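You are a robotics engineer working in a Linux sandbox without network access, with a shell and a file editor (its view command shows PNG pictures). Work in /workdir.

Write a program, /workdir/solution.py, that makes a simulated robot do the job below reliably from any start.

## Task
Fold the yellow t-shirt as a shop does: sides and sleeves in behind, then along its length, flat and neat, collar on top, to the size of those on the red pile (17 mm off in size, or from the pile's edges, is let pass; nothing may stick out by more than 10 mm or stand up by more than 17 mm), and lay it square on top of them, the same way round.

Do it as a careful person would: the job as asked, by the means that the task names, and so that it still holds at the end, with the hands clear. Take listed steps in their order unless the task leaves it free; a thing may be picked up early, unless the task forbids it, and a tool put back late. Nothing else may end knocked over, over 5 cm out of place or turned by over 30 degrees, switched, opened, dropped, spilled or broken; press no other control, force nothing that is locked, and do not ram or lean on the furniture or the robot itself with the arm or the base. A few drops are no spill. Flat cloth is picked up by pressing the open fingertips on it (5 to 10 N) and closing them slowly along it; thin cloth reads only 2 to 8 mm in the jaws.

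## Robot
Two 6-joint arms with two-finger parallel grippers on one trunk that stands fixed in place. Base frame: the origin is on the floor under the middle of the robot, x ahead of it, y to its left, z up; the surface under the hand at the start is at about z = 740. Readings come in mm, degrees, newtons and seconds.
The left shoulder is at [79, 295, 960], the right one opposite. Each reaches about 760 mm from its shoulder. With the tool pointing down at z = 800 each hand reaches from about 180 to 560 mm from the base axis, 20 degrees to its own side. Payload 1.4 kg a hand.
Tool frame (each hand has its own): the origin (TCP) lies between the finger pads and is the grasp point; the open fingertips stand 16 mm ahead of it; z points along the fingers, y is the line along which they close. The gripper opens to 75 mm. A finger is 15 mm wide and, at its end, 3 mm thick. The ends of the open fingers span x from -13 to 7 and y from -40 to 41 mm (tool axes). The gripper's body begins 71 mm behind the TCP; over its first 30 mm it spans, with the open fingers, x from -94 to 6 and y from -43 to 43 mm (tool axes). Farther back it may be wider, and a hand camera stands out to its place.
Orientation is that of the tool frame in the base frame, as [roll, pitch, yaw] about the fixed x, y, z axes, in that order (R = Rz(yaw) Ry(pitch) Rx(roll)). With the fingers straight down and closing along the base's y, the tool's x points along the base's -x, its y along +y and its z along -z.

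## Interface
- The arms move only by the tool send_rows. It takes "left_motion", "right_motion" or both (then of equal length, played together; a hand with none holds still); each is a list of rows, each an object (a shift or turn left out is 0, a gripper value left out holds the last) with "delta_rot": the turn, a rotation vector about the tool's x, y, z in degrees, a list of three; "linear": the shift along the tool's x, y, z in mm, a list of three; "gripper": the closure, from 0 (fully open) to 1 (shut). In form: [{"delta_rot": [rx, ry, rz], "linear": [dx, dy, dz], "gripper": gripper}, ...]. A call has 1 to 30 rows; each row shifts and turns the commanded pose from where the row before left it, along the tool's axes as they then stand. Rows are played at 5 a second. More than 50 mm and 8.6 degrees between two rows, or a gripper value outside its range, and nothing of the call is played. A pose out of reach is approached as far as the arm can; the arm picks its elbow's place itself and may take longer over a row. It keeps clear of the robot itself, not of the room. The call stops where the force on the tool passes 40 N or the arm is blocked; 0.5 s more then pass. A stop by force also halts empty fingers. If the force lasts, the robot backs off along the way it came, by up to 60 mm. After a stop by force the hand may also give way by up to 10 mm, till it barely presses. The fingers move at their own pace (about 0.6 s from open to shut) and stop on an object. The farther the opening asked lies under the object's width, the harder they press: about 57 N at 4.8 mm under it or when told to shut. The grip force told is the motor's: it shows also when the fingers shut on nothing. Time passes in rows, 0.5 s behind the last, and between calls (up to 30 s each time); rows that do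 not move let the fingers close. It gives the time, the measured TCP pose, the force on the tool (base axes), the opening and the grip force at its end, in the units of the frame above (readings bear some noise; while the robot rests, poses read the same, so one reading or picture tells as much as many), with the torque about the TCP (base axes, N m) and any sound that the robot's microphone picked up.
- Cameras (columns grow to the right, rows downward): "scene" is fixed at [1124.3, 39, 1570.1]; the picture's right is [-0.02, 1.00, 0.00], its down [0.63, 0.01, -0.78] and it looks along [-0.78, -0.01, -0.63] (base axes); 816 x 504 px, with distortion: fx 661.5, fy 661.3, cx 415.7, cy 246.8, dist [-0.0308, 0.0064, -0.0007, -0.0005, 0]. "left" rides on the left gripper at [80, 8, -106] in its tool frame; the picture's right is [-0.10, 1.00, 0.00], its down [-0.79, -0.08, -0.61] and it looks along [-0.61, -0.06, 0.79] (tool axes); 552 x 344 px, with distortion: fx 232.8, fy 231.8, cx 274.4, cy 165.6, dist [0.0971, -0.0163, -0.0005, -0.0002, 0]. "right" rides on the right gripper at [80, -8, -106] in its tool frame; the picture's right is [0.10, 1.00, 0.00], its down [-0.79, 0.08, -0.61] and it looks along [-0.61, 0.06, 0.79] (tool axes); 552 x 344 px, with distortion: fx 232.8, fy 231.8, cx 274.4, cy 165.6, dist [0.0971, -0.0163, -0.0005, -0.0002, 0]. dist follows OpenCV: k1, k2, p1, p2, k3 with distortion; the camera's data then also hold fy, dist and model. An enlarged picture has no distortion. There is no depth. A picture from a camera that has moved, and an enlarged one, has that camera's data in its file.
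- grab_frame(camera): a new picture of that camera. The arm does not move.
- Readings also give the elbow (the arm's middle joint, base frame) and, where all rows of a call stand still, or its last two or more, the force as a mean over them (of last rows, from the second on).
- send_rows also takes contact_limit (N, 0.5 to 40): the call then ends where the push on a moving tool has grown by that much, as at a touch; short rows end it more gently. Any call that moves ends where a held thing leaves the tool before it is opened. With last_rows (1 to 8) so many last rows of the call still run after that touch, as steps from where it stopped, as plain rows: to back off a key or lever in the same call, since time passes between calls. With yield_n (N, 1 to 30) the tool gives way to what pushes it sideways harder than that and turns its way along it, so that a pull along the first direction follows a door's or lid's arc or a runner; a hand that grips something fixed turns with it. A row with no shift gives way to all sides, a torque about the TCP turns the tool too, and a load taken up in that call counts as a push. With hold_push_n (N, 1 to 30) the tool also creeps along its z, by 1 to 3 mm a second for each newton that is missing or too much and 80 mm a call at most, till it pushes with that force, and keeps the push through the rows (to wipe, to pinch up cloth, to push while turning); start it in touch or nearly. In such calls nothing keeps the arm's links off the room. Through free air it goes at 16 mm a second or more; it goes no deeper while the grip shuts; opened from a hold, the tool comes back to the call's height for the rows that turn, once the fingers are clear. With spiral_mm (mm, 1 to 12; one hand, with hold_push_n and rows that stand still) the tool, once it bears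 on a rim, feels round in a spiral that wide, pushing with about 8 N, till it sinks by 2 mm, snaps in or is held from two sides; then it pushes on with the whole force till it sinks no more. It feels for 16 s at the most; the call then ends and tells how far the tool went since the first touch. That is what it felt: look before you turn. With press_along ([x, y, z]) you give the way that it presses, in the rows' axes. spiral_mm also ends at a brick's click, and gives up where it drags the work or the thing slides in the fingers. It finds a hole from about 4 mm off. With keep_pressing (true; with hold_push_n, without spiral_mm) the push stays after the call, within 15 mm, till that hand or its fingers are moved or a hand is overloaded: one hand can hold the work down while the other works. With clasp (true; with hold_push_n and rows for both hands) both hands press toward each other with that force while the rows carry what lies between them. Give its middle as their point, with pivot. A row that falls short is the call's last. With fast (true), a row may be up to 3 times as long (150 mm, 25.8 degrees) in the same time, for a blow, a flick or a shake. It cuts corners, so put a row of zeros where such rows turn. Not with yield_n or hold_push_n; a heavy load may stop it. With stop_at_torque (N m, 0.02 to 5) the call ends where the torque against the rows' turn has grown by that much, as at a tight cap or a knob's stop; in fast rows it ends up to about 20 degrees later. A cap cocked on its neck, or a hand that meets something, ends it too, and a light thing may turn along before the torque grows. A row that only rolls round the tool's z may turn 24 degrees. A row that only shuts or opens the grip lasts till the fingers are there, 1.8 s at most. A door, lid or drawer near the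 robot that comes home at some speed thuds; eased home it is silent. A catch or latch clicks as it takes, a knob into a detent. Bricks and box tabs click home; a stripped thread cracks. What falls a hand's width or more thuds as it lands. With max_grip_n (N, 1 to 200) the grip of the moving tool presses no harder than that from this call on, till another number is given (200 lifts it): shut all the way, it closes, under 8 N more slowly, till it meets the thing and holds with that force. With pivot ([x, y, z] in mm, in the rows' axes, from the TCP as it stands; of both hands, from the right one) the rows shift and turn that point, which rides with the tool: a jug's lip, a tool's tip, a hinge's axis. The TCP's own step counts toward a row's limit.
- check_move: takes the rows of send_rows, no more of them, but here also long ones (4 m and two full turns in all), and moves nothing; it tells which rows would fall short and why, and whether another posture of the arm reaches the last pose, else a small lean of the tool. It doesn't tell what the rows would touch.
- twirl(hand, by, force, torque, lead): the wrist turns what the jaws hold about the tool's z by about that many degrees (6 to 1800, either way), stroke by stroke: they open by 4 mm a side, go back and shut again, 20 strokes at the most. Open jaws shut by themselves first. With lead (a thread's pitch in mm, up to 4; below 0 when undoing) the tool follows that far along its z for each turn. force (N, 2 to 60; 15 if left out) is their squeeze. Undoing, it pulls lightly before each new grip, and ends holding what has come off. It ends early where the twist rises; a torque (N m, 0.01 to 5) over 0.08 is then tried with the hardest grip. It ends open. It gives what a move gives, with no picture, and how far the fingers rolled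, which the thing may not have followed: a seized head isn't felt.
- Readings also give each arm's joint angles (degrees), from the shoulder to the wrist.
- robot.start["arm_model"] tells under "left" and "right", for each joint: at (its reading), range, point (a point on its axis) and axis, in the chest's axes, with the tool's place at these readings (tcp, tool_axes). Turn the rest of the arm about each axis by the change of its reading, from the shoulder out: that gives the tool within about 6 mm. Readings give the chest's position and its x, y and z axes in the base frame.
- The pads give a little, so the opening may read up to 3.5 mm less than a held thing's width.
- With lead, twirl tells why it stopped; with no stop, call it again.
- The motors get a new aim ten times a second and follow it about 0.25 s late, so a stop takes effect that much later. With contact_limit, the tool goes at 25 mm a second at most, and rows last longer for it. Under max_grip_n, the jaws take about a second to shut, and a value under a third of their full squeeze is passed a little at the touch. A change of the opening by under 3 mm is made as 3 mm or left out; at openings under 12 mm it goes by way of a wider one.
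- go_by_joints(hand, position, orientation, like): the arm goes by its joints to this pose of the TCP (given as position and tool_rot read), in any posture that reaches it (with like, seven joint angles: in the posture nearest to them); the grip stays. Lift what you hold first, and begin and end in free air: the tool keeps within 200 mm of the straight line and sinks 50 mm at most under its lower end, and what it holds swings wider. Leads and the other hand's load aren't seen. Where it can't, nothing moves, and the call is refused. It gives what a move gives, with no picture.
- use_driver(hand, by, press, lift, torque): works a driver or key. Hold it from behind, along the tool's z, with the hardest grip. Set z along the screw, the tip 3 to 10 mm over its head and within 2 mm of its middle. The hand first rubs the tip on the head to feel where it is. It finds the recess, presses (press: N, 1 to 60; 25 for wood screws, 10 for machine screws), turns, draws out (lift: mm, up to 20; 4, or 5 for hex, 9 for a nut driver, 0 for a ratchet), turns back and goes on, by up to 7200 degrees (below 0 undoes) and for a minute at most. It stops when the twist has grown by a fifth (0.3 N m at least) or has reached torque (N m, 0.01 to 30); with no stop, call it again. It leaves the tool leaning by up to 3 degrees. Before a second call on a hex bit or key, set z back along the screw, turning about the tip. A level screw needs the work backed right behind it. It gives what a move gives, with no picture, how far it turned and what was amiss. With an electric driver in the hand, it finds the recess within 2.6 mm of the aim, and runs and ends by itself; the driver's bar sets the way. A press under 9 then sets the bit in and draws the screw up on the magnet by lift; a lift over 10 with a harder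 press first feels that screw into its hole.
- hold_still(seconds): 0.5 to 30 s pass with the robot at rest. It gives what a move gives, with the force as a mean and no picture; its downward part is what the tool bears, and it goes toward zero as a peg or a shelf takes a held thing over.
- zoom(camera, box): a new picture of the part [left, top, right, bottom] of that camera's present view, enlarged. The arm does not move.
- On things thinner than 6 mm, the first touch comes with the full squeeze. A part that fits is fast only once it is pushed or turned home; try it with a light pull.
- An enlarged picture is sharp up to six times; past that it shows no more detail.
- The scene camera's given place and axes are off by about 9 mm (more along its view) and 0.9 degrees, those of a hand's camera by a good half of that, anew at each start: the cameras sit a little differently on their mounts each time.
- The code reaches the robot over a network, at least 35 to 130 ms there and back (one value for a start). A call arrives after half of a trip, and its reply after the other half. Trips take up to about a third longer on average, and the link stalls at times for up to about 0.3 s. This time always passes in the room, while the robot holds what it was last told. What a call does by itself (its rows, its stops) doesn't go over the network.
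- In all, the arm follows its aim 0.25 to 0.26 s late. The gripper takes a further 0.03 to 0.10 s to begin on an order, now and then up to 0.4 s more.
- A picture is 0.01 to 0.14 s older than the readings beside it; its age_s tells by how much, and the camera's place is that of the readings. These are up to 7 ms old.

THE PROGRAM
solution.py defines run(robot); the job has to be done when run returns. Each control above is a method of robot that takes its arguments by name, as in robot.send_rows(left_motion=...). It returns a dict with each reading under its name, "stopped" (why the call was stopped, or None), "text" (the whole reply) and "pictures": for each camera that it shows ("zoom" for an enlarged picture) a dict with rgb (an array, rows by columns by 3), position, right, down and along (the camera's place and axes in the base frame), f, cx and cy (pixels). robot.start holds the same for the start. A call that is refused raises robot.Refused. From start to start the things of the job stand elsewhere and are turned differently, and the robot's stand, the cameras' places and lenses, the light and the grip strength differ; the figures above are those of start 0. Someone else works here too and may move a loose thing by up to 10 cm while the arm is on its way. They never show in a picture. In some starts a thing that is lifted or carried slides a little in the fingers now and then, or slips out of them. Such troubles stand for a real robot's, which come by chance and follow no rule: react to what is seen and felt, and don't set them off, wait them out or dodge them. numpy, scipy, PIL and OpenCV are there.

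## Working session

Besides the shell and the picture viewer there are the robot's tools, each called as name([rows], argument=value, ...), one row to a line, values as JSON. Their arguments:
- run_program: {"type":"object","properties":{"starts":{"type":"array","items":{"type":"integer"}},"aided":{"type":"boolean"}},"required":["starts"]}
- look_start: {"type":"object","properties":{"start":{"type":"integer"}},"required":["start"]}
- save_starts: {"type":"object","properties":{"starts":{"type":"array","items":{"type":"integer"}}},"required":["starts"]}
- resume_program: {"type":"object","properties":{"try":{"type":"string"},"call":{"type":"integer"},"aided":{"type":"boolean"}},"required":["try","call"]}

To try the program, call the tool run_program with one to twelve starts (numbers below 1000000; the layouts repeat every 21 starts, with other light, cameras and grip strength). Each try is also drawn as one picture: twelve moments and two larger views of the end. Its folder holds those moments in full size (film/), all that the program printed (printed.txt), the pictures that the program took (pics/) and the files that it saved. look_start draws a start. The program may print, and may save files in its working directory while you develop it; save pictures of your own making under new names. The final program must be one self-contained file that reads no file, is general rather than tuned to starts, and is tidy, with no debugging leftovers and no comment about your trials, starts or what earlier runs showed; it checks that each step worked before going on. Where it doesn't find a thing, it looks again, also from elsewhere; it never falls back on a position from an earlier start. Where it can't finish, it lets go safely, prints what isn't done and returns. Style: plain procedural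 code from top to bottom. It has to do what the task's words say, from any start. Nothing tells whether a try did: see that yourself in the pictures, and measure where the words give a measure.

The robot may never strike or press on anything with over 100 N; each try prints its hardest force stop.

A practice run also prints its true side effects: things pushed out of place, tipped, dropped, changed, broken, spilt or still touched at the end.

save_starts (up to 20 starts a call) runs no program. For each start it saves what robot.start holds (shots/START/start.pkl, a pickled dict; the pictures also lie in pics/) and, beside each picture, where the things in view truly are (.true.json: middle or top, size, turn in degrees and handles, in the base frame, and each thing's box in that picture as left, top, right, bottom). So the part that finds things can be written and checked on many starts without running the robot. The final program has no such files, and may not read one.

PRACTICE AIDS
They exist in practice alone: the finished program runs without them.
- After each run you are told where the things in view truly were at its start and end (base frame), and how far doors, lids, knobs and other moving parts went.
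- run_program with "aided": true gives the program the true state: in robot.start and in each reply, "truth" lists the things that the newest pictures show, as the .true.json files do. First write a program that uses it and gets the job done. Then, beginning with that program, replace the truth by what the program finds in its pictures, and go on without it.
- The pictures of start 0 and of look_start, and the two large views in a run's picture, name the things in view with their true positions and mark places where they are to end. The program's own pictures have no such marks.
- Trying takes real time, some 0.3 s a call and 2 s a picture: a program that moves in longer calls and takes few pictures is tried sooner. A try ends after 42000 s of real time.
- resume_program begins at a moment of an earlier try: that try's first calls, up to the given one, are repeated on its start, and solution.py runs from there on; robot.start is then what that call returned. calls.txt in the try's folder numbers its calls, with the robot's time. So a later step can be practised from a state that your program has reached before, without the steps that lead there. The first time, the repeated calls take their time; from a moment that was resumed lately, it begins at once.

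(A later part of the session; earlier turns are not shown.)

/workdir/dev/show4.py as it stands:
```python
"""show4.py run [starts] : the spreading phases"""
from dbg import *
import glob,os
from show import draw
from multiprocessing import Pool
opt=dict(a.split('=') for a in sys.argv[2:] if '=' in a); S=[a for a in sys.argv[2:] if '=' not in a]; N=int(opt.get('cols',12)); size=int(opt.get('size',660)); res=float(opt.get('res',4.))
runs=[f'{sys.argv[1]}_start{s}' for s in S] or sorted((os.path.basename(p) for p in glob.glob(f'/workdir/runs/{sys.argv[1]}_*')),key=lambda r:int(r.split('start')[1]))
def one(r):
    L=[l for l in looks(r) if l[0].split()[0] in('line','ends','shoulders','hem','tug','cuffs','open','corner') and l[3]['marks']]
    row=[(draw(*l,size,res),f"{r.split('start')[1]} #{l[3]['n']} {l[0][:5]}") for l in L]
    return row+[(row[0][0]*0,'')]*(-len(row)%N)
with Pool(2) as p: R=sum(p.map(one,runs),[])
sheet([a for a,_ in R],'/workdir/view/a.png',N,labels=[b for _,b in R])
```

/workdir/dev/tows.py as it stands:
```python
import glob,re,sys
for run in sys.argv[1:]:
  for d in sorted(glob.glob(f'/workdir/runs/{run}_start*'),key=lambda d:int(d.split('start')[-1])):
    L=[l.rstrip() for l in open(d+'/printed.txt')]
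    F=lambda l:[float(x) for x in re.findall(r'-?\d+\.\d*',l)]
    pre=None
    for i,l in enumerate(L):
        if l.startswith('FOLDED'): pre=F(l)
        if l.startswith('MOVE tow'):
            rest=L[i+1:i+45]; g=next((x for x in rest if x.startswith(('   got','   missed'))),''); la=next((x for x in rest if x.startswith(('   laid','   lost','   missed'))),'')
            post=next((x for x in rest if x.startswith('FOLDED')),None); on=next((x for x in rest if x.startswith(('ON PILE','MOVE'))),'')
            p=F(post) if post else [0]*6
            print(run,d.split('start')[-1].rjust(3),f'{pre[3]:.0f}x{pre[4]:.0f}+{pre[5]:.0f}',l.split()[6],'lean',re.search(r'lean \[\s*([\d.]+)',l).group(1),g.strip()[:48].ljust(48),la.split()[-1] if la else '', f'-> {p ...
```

```bash
cd /workdir/dev; for s in 111 115; do echo == $s; grep -v "^  #" ../runs/033_start$s/printed.txt | grep -A75 "MOVE length" | cut -c1-220 | grep -v "^\(left_\|right_\|time_s\|chest\)" | tail -42; done; python3 tows.py 033
```

```text
== 111
MOVE length strain 2.2 cost 0.0  right [302.  152.  743.3]->[653.  -51.9 768. ] jaws [159.9 157.8] lean [28.  48.4] left [368. 258. 743.]->[712.4  58.  768. ] jaws [149.9 131.2] lean [25. 60.] 
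   got right [-0.3 -5.  -2.2] w2.4 left [8.7 0.5 2.9] w3.5 
   laid right [-8.7 -1.   2.5] w1.8 left [-1.4  7.4 -0.1] w2.4 
   trim {'right': array([ 5.3, -2.1, -2.5]), 'left': array([ 0. , -1.1,  0.1])} {'right': array([-5.3,  2.1,  2.5]), 'left': array([-0. ,  1.1, -0.1])}
   trim {'right': array([-2.6, -0.4, -2.6]), 'left': array([-1. , -0.8, -2.1])} {'right': array([2.6, 0.4, 2.6]), 'left': array([1. , 0.8, 2.1])}
   trimmed {'right': array([2.6, 0.4, 2.6]), 'left': array([1. , 0.8, 2.1])}
PILE [ 402.6 -260.3    3.9] [224.  185.5] [([405.0, -262.0, 771.0], -87.0)]
LOOK #249 after length t=103min area 40712 views 5 {'centre': [605.0, 46.0, 755.0], 'top_z': 797.0} 
FOLDED [625.3  26.6 336. ] [235.1 200.8] out 11.3 in -37.6 ('neck', array([87.5, 14.2]))
try at [625.3  26.6 336. ] handicap 0 strain 22.9 rough 32.3
make way [625.3  26.6 336. ] -> [536.4  -2.4   3.9] share 1 totals [1.6 1.7 1.9 2.1 2.4 2.3 3.2]
MOVE slide strain 0.6 cost 0.3 [536.4  -2.4 363.9] left [611.8  12.7 748. ]->[531.  -20.9 747.2] jaws [66.  93.9] lean [35.  27.5] 
   slid left [ 1.5 -0.1  1.4] w74.5 
LOOK #260 after slide t=107min area 40448 views 5 {'centre': [519.0, 7.0, 754.0], 'top_z': 795.0} 
FOLDED [541.4  -2.8 360.6] [231. 202.] out 10.9 in -33.8 ('neck', array([88.8, 14.9]))
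try at [541.4  -2.8 360.6] handicap 0 strain 0.6 rough 0.6
MOVE tow strain 0.6 cost 0.0  right [502.  -94.  742.4]->[ 367.  -346.6  796. ] jaws [90.6 95.7] lean [23.7 15. ] 
   missed right [ -6.8 -16.   -2.5] w1.8 
LOOK #274 after tow missed t=111min area 41644 views 7 {'centre': [519.0, 5.0, 753.0], 'top_z': 788.0} 
FOLDED [540.4  -7.  360.3] [229.6 210.1] out 10.4 in -39.2 ('neck', array([89.7, 18.5]))
SPOILT the shirt is not folded to the pile's size (inf)
LOOK #281 after tow missed t=111min area 42512 views 5 {'centre': [519.0, 5.0, 753.0], 'top_z': 788.0} 
MOVE line strain 0.2 cost 0.0 [540.  540.   78.9] left [450.9  90.4 741.2]->[540. 540. 755.] jaws [ 114.5 -169. ] lean [10. 15.] 
   got left [ 2.2 -5.5  4.7] w4.9 
   laid left [ 1.4 -1.4  1.6] w3.8 
LOOK #293 after line t=119min area 37224 views 5 {'centre': [519.0, 431.0, 762.0], 'top_z': 803.0} 
Not done: dev time limit
END cpu 89.276229406 min 118.79557601213455
                                                                                                                                                                                                                            
== 115
MOVE length strain 2.3 cost 0.0  right [ 306.  -154.   741.3]->[686.5 -30.6 768. ] jaws [-162.  -174.3] lean [10.  48.4] left [270.  -34.  744.9]->[645.2  87.7 768. ] jaws [ 8.  -1.6] lean [44.  48.4] 
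   got right [9.1 4.5 1. ] w4.0 left [-0.5  7.6 -1.7] w1.8 
   laid right [-6.4  0.6  0.3] w3.5 left [-6.8  9.1 -2.8] w1.8 
   trim {'right': array([ 0.2, -1.1, -0.3]), 'left': array([ 3.5, -2.3,  2.8])} {'right': array([-0.2,  1.1,  0.3]), 'left': array([-3.5,  2.3, -2.8])}
   trimmed {'right': array([-0.2,  1.1,  0.3]), 'left': array([-3.5,  2.3, -2.8])}
PILE [ 398.2 -307.3   13.9] [222.9 186.8] [([399.0, -309.0, 771.0], -76.0), ([397.0, -300.0, 750.0], -78.0)]
LOOK #213 after length t=93min area 41528 views 5 {'centre': [591.0, 11.0, 755.0], 'top_z': 780.0} 
FOLDED [604.6  14.9  20.6] [233.2 188.8] out 3.2 in -14.8 ('neck', array([107. ,  -9.2]))
try at [604.6  14.9  20.6] handicap 0 strain 3.0 rough 4.0
MOVE tow strain 3.0 cost 0.0  right [564.  -86.  742.4]->[ 343.4 -396.2  796. ] jaws [110.6 100.9] lean [23.7  0. ] 
   missed right [ 1.5 -2.5 -3.5] w4.4 
LOOK #224 after tow missed t=97min area 41108 views 5 {'centre': [582.0, -1.0, 754.0], 'top_z': 779.0} 
FOLDED [593.6   2.5  18.5] [231.4 189.4] out 2.8 in -14.6 ('neck', array([106.2, -11.8]))
try at [593.6   2.5  18.5] handicap 0 strain 2.2 rough 2.8
MOVE tow strain 2.2 cost 0.0  right [560.  -88.  742.4]->[ 354.8 -388.2  796. ] jaws [108.5 103. ] lean [26.   0.3] 
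   missed right [ 4.4 -3.9 -3.3] w2.2 
LOOK #235 after tow missed t=100min area 40772 views 5 {'centre': [578.0, -6.0, 754.0], 'top_z': 779.0} 
FOLDED [589.8  -1.1  17.4] [230.2 186.6] out 7.9 in -11.9 ('neck', array([104.8, -13.9]))
try at [589.8  -1.1  17.4] handicap 0 strain 1.9 rough 2.4
MOVE tow strain 1.9 cost 0.0  right [556.  -88.  742.4]->[ 356.5 -385.4  796. ] jaws [107.4 102.8] lean [28.7 15. ] 
   missed right [ 2.2 -6.9 -3.8] w2.2 
LOOK #246 after tow missed t=104min area 40432 views 5 {'centre': [576.0, -8.0, 754.0], 'top_z': 779.0} 
FOLDED [587.5  -4.2  16.1] [231.6 184.4] out 7.3 in -13.3 ('neck', array([104.9, -13.3]))
try at [587.5  -4.2  16.1] handicap 0 strain 1.8 rough 2.1
MOVE tow strain 1.8 cost 0.0  right [546.  -88.  742.4]->[ 350.9 -382.9  796. ] jaws [106.1 102.9] lean [31.6 15. ] 
   got right [ 3.5 -8.9 -3.9] w2.6 
   laid right [10.5 -7.1  2.9] w2.6 
   trim {'right': array([-7. , -1.9, -2.9])} {'right': array([7. , 1.9, 2.9])}
   trim {'right': array([ 0. , -0.2,  2.7])} {'right': array([-0. ,  0.2, -2.7])}
   trimmed {'right': array([-0. ,  0.2, -2.7])}
LOOK #259 after tow t=111min area 41104 views 5 {'centre': [419.0, -270.0, 792.0], 'top_z': 818.0} []
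FOLDED [ 428.  -278.3   15.8] [208.4 223.9] out 8.8 in -22.7 ('neck', array([ 88.6, -32.1]))
SPOILT the shirt is not folded to the pile's size (inf)
LOOK #266 after tow t=112min area 46136 views 5 {'centre': [419.0, -270.0, 792.0], 'top_z': 818.0} 
MOVE line strain 0.4 cost 0.0 [460.  420.   88.9] left [ 458.  -232.   786.9]->[460. 420. 755.] jaws [23.9 17.7] lean [44.  0.] 
   got left [-5.1  2.4 -0.5] w4.2 
   laid left [2.9 3.1 7.3] w3.3 
LOOK #281 after line t=120min area 49836 views 7 {'centre': [443.0, 309.0, 755.0], 'top_z': 789.0} 
Not done: dev time limit
END cpu 78.731629516 min 120.59177591005961
033 106 239x186+3 right lean 23.7 got right [-0.9  1.2 -0.6] w7.2                  w4.0 -> 231x194+7 [-0.8 -3.4] turn 0.7 size [231.2
033 109 208x181+2 right lean 23.7 got right [-5.2  0.6  0.2] w8.6                  w4.9 -> 231x195+5 [-1.9 -3. ] turn -1.3 size [230.
033 111 231x202+11 right lean 23.7 missed right [ -6.8 -16.   -2.5] w1.8            w1.8 -> 230x210+10 
033 113 232x176+7 right lean 23.7 got right [-3.2 -0.9 -0.2] w8.7                  w5.1 -> 227x193+5 [-7.6  5.4] turn 9.0 size [226.9
033 115 233x189+3 right lean 23.7 missed right [ 1.5 -2.5 -3.5] w4.4               w4.4 -> 231x189+3 
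033 115 231x189+3 right lean 26. missed right [ 4.4 -3.9 -3.3] w2.2               w2.2 -> 230x187+8 
033 115 230x187+8 right lean 28.7 missed right [ 2.2 -6.9 -3.8] w2.2               w2.2 -> 232x184+7 
033 115 232x184+7 right lean 31.6 got right [ 3.5 -8.9 -3.9] w2.6                  w2.6 -> 208x224+9 
033 116 204x179+4 right lean 41.7 got right [-4.7 -6.1 -1.7] w7.6                  w4.2 -> 0x0+0 
033 118 248x185+4 right lean 16.3 got right [ 3.  -0.2  2.5] w7.4                  w4.3 -> 235x204+12 [10.7 -3.4] turn -16.4 size [235
033 120 239x177+4 right lean 37. got right [-1.5  3.6 -1. ] w9.0                  w7.7 -> 225x186+4 [0.5 2.8] turn -1.1 size [225.3 
033 122 212x184+6 left lean 23.7 got left [-3.9 -2.  -1.2] w7.2                   w6.7 -> 216x186+4 [ -2.3 -14.2] turn 2.1 size [215
```

```bash
cd /workdir/dev; ./py show3.py 033 111 115 105 118 cols=8
```

```text
(no output)
```

View /workdir/view/a.png

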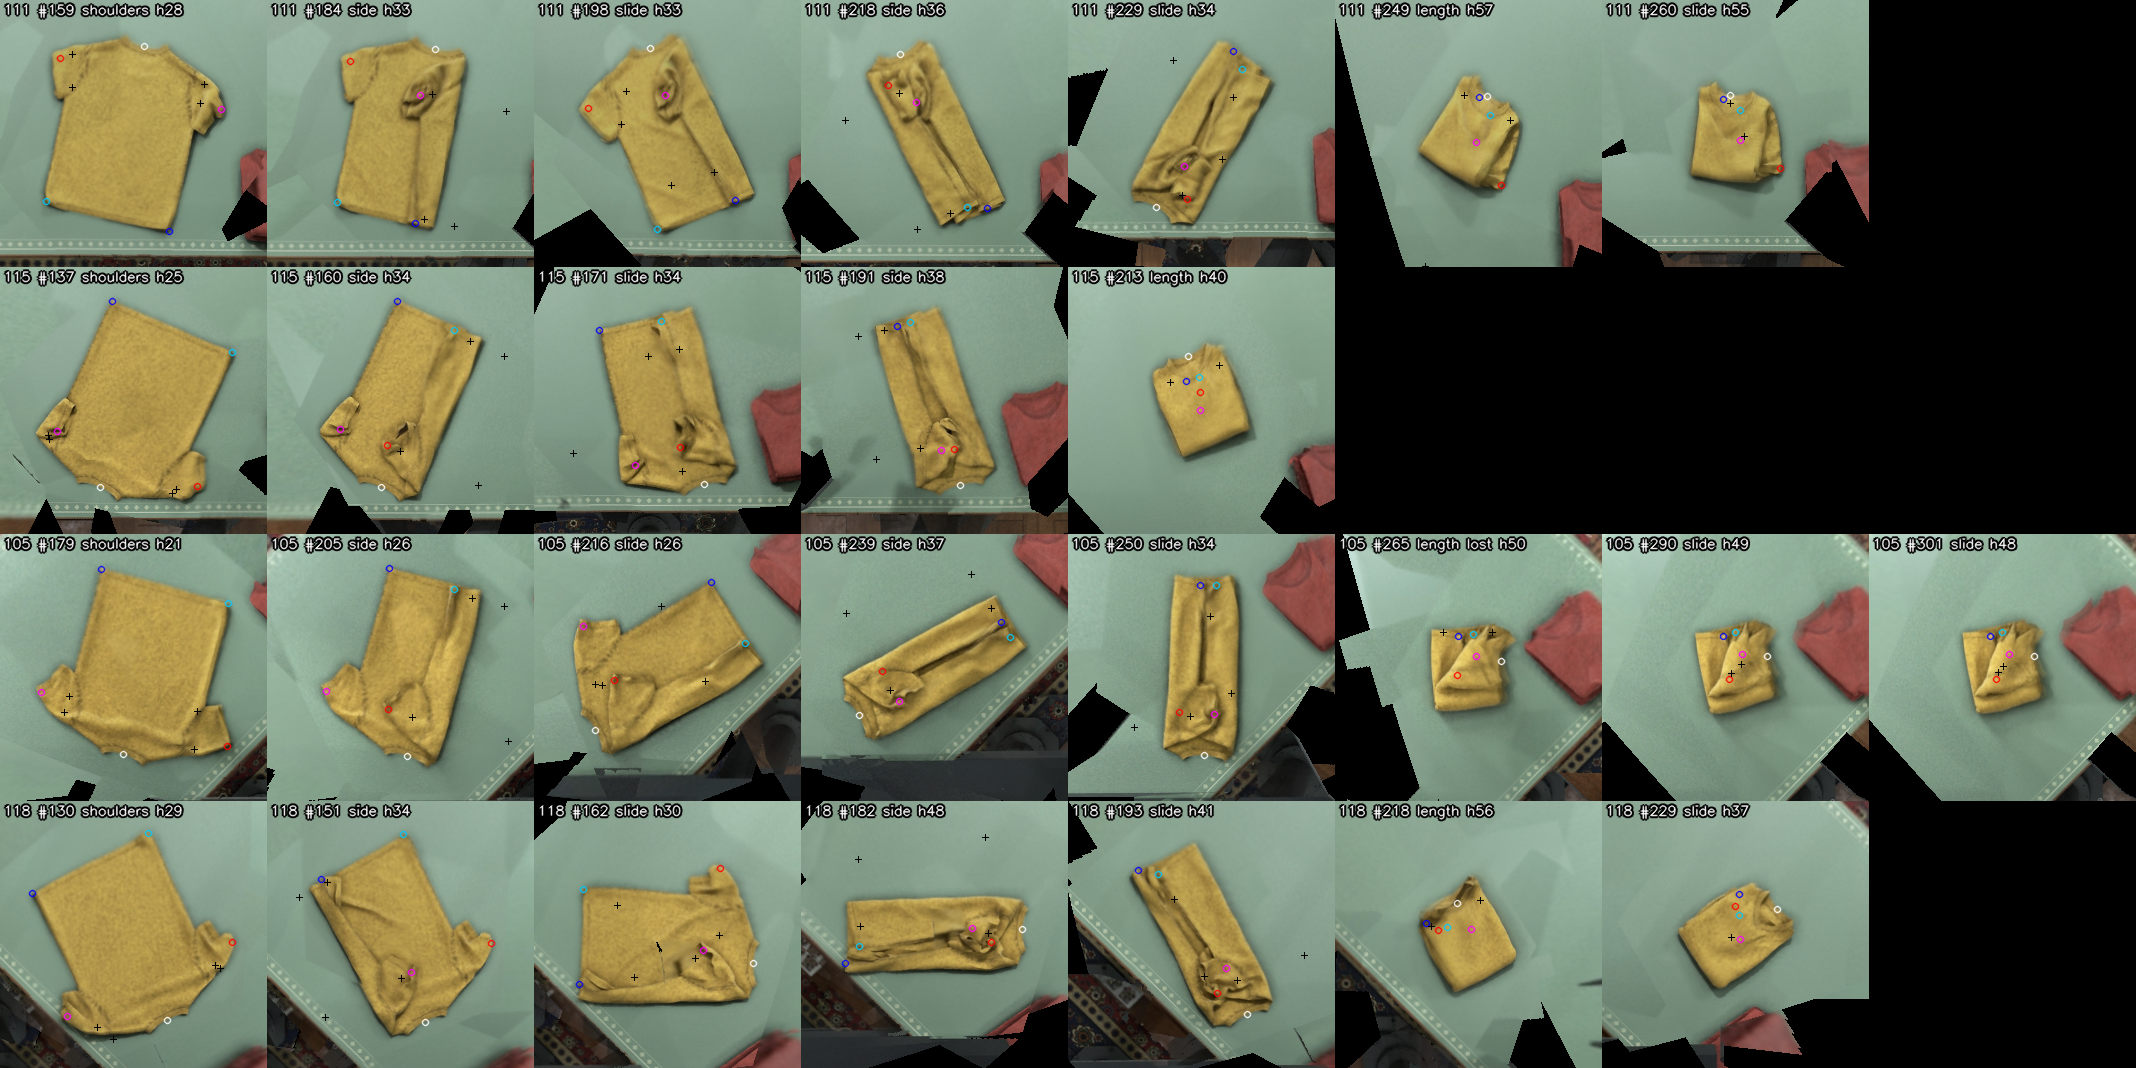

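```bash
cd /workdir/dev; grep -A200 "MOVE tow" ../runs/033_start118/printed.txt | cut -c1-250 | grep -v "^\(left_\|right_\|time_s\|chest\)" | head -90; ./py show4.py 033 124 125 116 113 cols=10
```

```text
MOVE tow strain 0.6 cost 0.0  right [ 332.  -508.   741.5]->[  34.2 -521.1  796.3] jaws [34.5 28.7] lean [16.3 24.8] 
  #230 send_rows t=316.7 real=13/5270 L [212.5, 505.5, 1083.9] F[1.1, 1.6, 2.1] w53.4 R [330.1, -508.9, 881.5] F[0.6, 0.5, 0.9] w53.8 
  #231 send_rows t=319.4 real=124/5394 L [212.0, 506.1, 1084.1] F[0.4, 0.4, -0.1] w53.4 R [330.7, -508.6, 760.3] F[-0.3, -0.2, 10.1] w7.4 
   got right [ 3.  -0.2  2.5] w7.4 
  #232 send_rows t=322.6 real=190/5583 L [211.9, 506.1, 1084.2] F[0.2, -0.2, -0.2] w53.4 R [44.9, -525.3, 822.4] F[1.1, -1.1, 3.1] w4.3 
   laid right [ 6.7 -1.8  3.7] w4.3 
   trim {'right': array([-3.7,  1.5, -3.7])} {'right': array([ 3.7, -1.5,  3.7])}
   trimmed {'right': array([ 3.7, -1.5,  3.7])}
  #234 send_rows t=324.8 real=120/5708 L [212.0, 506.1, 1084.3] F[0.0, -0.2, -0.8] w53.4 R [46.0, -522.9, 957.2] F[-0.4, 0.1, -1.8] w32.4 
  #235 send_rows t=328.1 real=128/5837 L [280.9, 68.9, 1076.4] F[-0.7, 0.9, -2.2] w74.5 R [292.1, -412.8, 976.3] F[0.0, 1.1, 0.5] w74.9 
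  #239 send_rows t=330.2 real=69/5917 L [411.3, 112.5, 1113.9] F[0.0, -2.0, 1.4] w74.5 R [122.7, -496.1, 1015.6] F[0.6, 0.6, -0.8] w74.9 
  #242 send_rows t=332.5 real=73/5997 L [350.6, 86.3, 1195.0] F[2.8, -1.9, 3.7] w74.5 R [102.3, -528.9, 1013.1] F[1.2, 1.8, -1.5] w74.9 
LOOK #244 after tow t=100min area 38428 views 7 {'centre': [106.0, -516.0, 797.0], 'top_z': 844.0} [[116.0, -514.0, 771.0], [114.0, -513.0, 750.0]]
FOLDED [ 119.5 -523.1  -72.8] [235.4 204. ] out 12.4 in -32.7 ('neck', array([114.6, -15.1]))
ON PILE [10.7 -3.4] turn -16.4 size [235.4 204. ] off 44.2
nudge [-77.5  64.4] [-34. -26.] left 13.7 strain 116.5
nudge [39. 89.] [-36.  26.] left 17.8 strain 0.4
MOVE nudge strain 0.4 cost 0.0  right [ 216.  -534.   784.1]->[ 231.8 -487.2  794.3] jaws [17.2 33.3] lean [15.  24.5] 
  #245 send_rows t=338.3 real=190/6196 L [213.1, 507.3, 1085.7] F[0.8, -0.2, -0.8] w45.6 R [218.5, -536.3, 925.4] F[-2.4, 4.9, -0.8] w46.0 
  #246 send_rows t=341.6 real=156/6353 L [212.8, 507.6, 1085.5] F[1.2, 0.7, 1.0] w45.6 R [211.0, -543.4, 806.2] F[-1.9, 0.4, 9.2] w1.6 
   got right [-5.1 -7.   2. ] w1.6 
  #247 send_rows t=343.4 real=104/6457 L [212.7, 507.6, 1085.5] F[1.6, 1.0, 0.2] w45.6 R [233.1, -494.3, 816.4] F[-2.7, 0.3, 0.6] w1.2 
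   laid right [-4.4 -7.7  2.7] w1.2 
   trim {'right': array([-0.7,  0.6, -2.7])} {'right': array([ 0.7, -0.6,  2.7])}
   trimmed {'right': array([ 0.7, -0.6,  2.7])}
  #249 send_rows t=345.6 real=96/6557 L [212.7, 507.5, 1085.5] F[0.5, 0.5, 0.2] w45.6 R [233.4, -492.1, 951.7] F[-1.7, 2.4, -2.3] w32.0 
  #250 send_rows t=348.8 real=131/6688 L [279.5, 69.3, 1074.6] F[3.2, -0.6, 3.5] w74.5 R [290.5, -414.2, 977.7] F[4.7, 1.3, 0.1] w74.9 
  #254 send_rows t=351.0 real=87/6789 L [409.9, 113.2, 1113.7] F[-5.1, 1.5, -6.0] w74.5 R [242.4, -560.4, 1111.1] F[0.0, 0.0, -2.6] w74.9 
  #257 send_rows t=353.3 real=91/6888 L [348.6, 86.6, 1196.0] F[1.8, 0.5, 2.5] w74.5 R [226.7, -484.4, 1017.1] F[0.8, -0.4, 1.8] w74.9 
LOOK #259 after nudge t=115min area 38552 views 7 {'centre': [117.0, -513.0, 798.0], 'top_z': 846.0} [[116.0, -514.0, 771.0], [114.0, -513.0, 750.0]]
FOLDED [ 126.1 -519.3  -60.7] [248.9 199.3] out 5.4 in -41.5 ('neck', array([111.4,   5.1]))
ON PILE [11.2  4.2] turn -4.4 size [248.9 199.3] off 19.2
nudge [-105.5   -9.8] [-10. -14.] left 1.2 strain 3.0
MOVE nudge strain 3.0 cost 0.0  right [  66.  -432.   786.3]->[  43.9 -429.6  794.3] jaws [-40.7 -32.6] lean [35. 30.] 
  #260 send_rows t=359.4 real=235/7133 L [213.3, 507.8, 1087.4] F[-0.3, -0.1, 0.5] w45.6 R [60.5, -436.3, 924.7] F[0.0, 0.6, 1.3] w46.0 
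  #261 send_rows t=360.4 real=35/7168 L [213.2, 507.7, 1087.4] F[0.1, -0.2, -0.2] w45.6 R [58.4, -438.5, 879.8] F[-0.3, -0.5, 3.4] w46.0  right hand out of reach, approached as far as the arm can: row 2 (row 2: the arm would meet the robot's body; sh
   missed right [-0.7 -4.8 75.4] w46.0 
  #263 go_by_joints t=361.2 real=27/7198 L [213.2, 507.7, 1087.4] F[0.5, -0.1, 0.7] w45.6 R [58.7, -438.0, 880.6] F[-0.1, 0.1, -1.0] w46.0 
  #264 send_rows t=362.9 real=61/7259 L [213.1, 507.7, 1087.4] F[2.5, 0.5, 1.3] w45.6 R [43.2, -488.5, 977.9] F[2.2, 3.5, -1.9] w32.0 
  #265 send_rows t=367.0 real=126/7385 L [280.5, 68.4, 1075.7] F[1.8, -0.4, 1.9] w74.5 R [290.4, -412.7, 976.1] F[3.5, 0.3, 0.6] w74.9 
  #269 send_rows t=369.1 real=53/7448 L [347.6, 84.9, 1197.8] F[-3.1, 0.9, -6.3] w74.5 R [242.5, -557.9, 1111.4] F[-3.3, 1.8, -3.4] w74.9 
LOOK #271 after nudge missed t=124min area 39232 views 5 {'centre': [117.0, -513.0, 798.0], 'top_z': 846.0} [[116.0, -514.0, 771.0], [114.0, -513.0, 750.0]]
FOLDED [ 130.  -517.7  -62.2] [250.5 207.5] out 5.6 in -44.2 ('neck', array([110.8,   3.7]))
SPOILT the shirt is not folded to the pile's size (inf)
  #272 send_rows t=372.4 real=72/7526 L [320.0, 179.5, 1156.9] F[1.7, -0.5, 0.0] w74.5 R [492.8, -292.7, 1071.7] F[-6.4, -2.6, -3.8] w74.9 
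  #276 send_rows t=374.6 real=46/7581 L [412.1, 113.4, 1114.3] F[-0.9, 0.5, -2.1] w74.5 R [242.9, -557.1, 1112.8] F[0.6, -0.6, 0.6] w74.9 
  #279 send_rows t=376.8 real=47/7632 L [349.5, 87.6, 1197.7] F[1.1, -1.1, 3.7] w74.5 R [219.8, -473.8, 979.8] F[0.4, 0.0, 1.7] w74.9 
  #282 send_rows t=379.4 real=56/7695 L [463.2, 79.4, 1042.6] F[2.0, -0.1, 3.3] w74.5 R [104.4, -488.8, 975.5] F[-1.1, 2.0, -1.5] w74.9 
  #285 send_rows t=382.0 real=54/7754 L [412.9, 112.6, 1110.7] F[-1.1, 1.0, -2.7] w74.5 R [200.5, -606.0, 985.1] F[-4.4, 2.9, -0.5] w74.9 
  #288 send_rows t=385.0 real=60/7822 L [325.7, 103.5, 1207.1] F[-1.4, 1.4, -5.1] w74.5 R [259.5, -591.0, 1053.1] F[2.6, -1.8, 2.0] w74.9 
LOOK #290 after nudge missed t=130min area 49336 views 13 {'centre': [117.0, -513.0, 798.0], 'top_z': 846.0} 
MOVE line strain 0.3 cost 0.0 [540.    0.   71.1] right [ 198.  -536.   782.3]->[540.   -0.  755.3] jaws [-46.4  32.1] lean [ 0. 15.] 
  #291 send_rows t=389.8 real=103/7931 L [211.2, 505.7, 1087.0] F[1.5, 1.7, 4.1] w35.5 R [195.8, -532.6, 922.2] F[-1.0, 1.6, -0.2] w35.9 
  #292 send_rows t=392.5 real=85/8016 L [211.1, 505.8, 1086.8] F[-0.4, 0.2, 0.2] w35.5 R [194.9, -535.8, 808.4] F[-0.4, -1.0, 1.4] w21.1 stopped in row 8 (right hand): the held thing left the tool; the commanded pose is now the measured one
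   missed right [ 1.6 -1.7  8.1] w21.1 stopped in row 8 (right hand): the held thing left the tool; the commanded pose is now the measured one
  #294 go_by_joints t=393.3 real=23/8044 L [211.1, 505.8, 1086.8] F[-0.5, 0.1, -0.2] w35.5 R [195.0, -535.7, 808.5] F[0.3, -0.3, 0.4] w21.1 
  #295 send_rows t=394.9 real=38/8081 L [211.1, 505.8, 1086.8] F[0.4, -0.3, 0.1] w35.5 R [196.4, -533.5, 946.8] F[-0.9, 4.0, -2.8] w32.0 
  #296 send_rows t=398.9 real=83/8164 L [408.3, 113.9, 1116.5] F[3.5, -1.3, 3.9] w74.5 R [250.8, -409.4, 1039.8] F[1.4, 0.1, 2.5] w74.9 
  #300 send_rows t=401.2 real=50/8223 L [347.7, 85.4, 1198.0] F[-0.4, -0.4, -2.1] w74.5 R [195.2, -563.3, 1030.9] F[-3.7, 2.0, -2.6] w74.9 
  #303 send_rows t=403.4 real=45/8274 L [410.2, 110.4, 1117.0] F[-1.7, 0.7, -1.6] w74.5 R [258.8, -590.4, 1055.2] F[-1.2, 0.9, -2.5] w74.9 
  #306 send_rows t=408.4 real=100/8380 L [459.9, 77.5, 1046.2] F[1.3, -0.1, 1.0] w74.5 R [344.7, -714.1, 998.4] F[-2.7, 7.2, -3.2] w74.9 
  #309 send_rows t=413.5 real=89/8475 L [322.0, 102.9, 1210.1] F[0.1, 0.9, -2.0] w74.5 R [206.9, -711.1, 959.6] F[4.7, -5.2, 1.6] w74.9 
  #312 send_rows t=416.3 real=47/8528 L [408.5, 112.8, 1119.0] F[-0.7, -0.2, -0.2] w74.5 R [124.9, -561.7, 955.4] F[1.2, -2.7, 1.0] w74.9 
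LOOK #314 after line missed t=142min area 54440 views 13 {'centre': [118.0, -513.0, 797.0], 'top_z': 846.0} 
Not done: dev time limit
  #315 send_rows t=420.8 real=74/8608 L [212.6, 507.8, 1088.2] F[0.4, -1.3, -2.0] w74.5 R [195.7, -498.8, 1082.2] F[0.0, 0.2, -1.2] w74.9 
END cpu 104.066717326 min 143.46529757976532
                                                                                                                                                                                                                                                          
```

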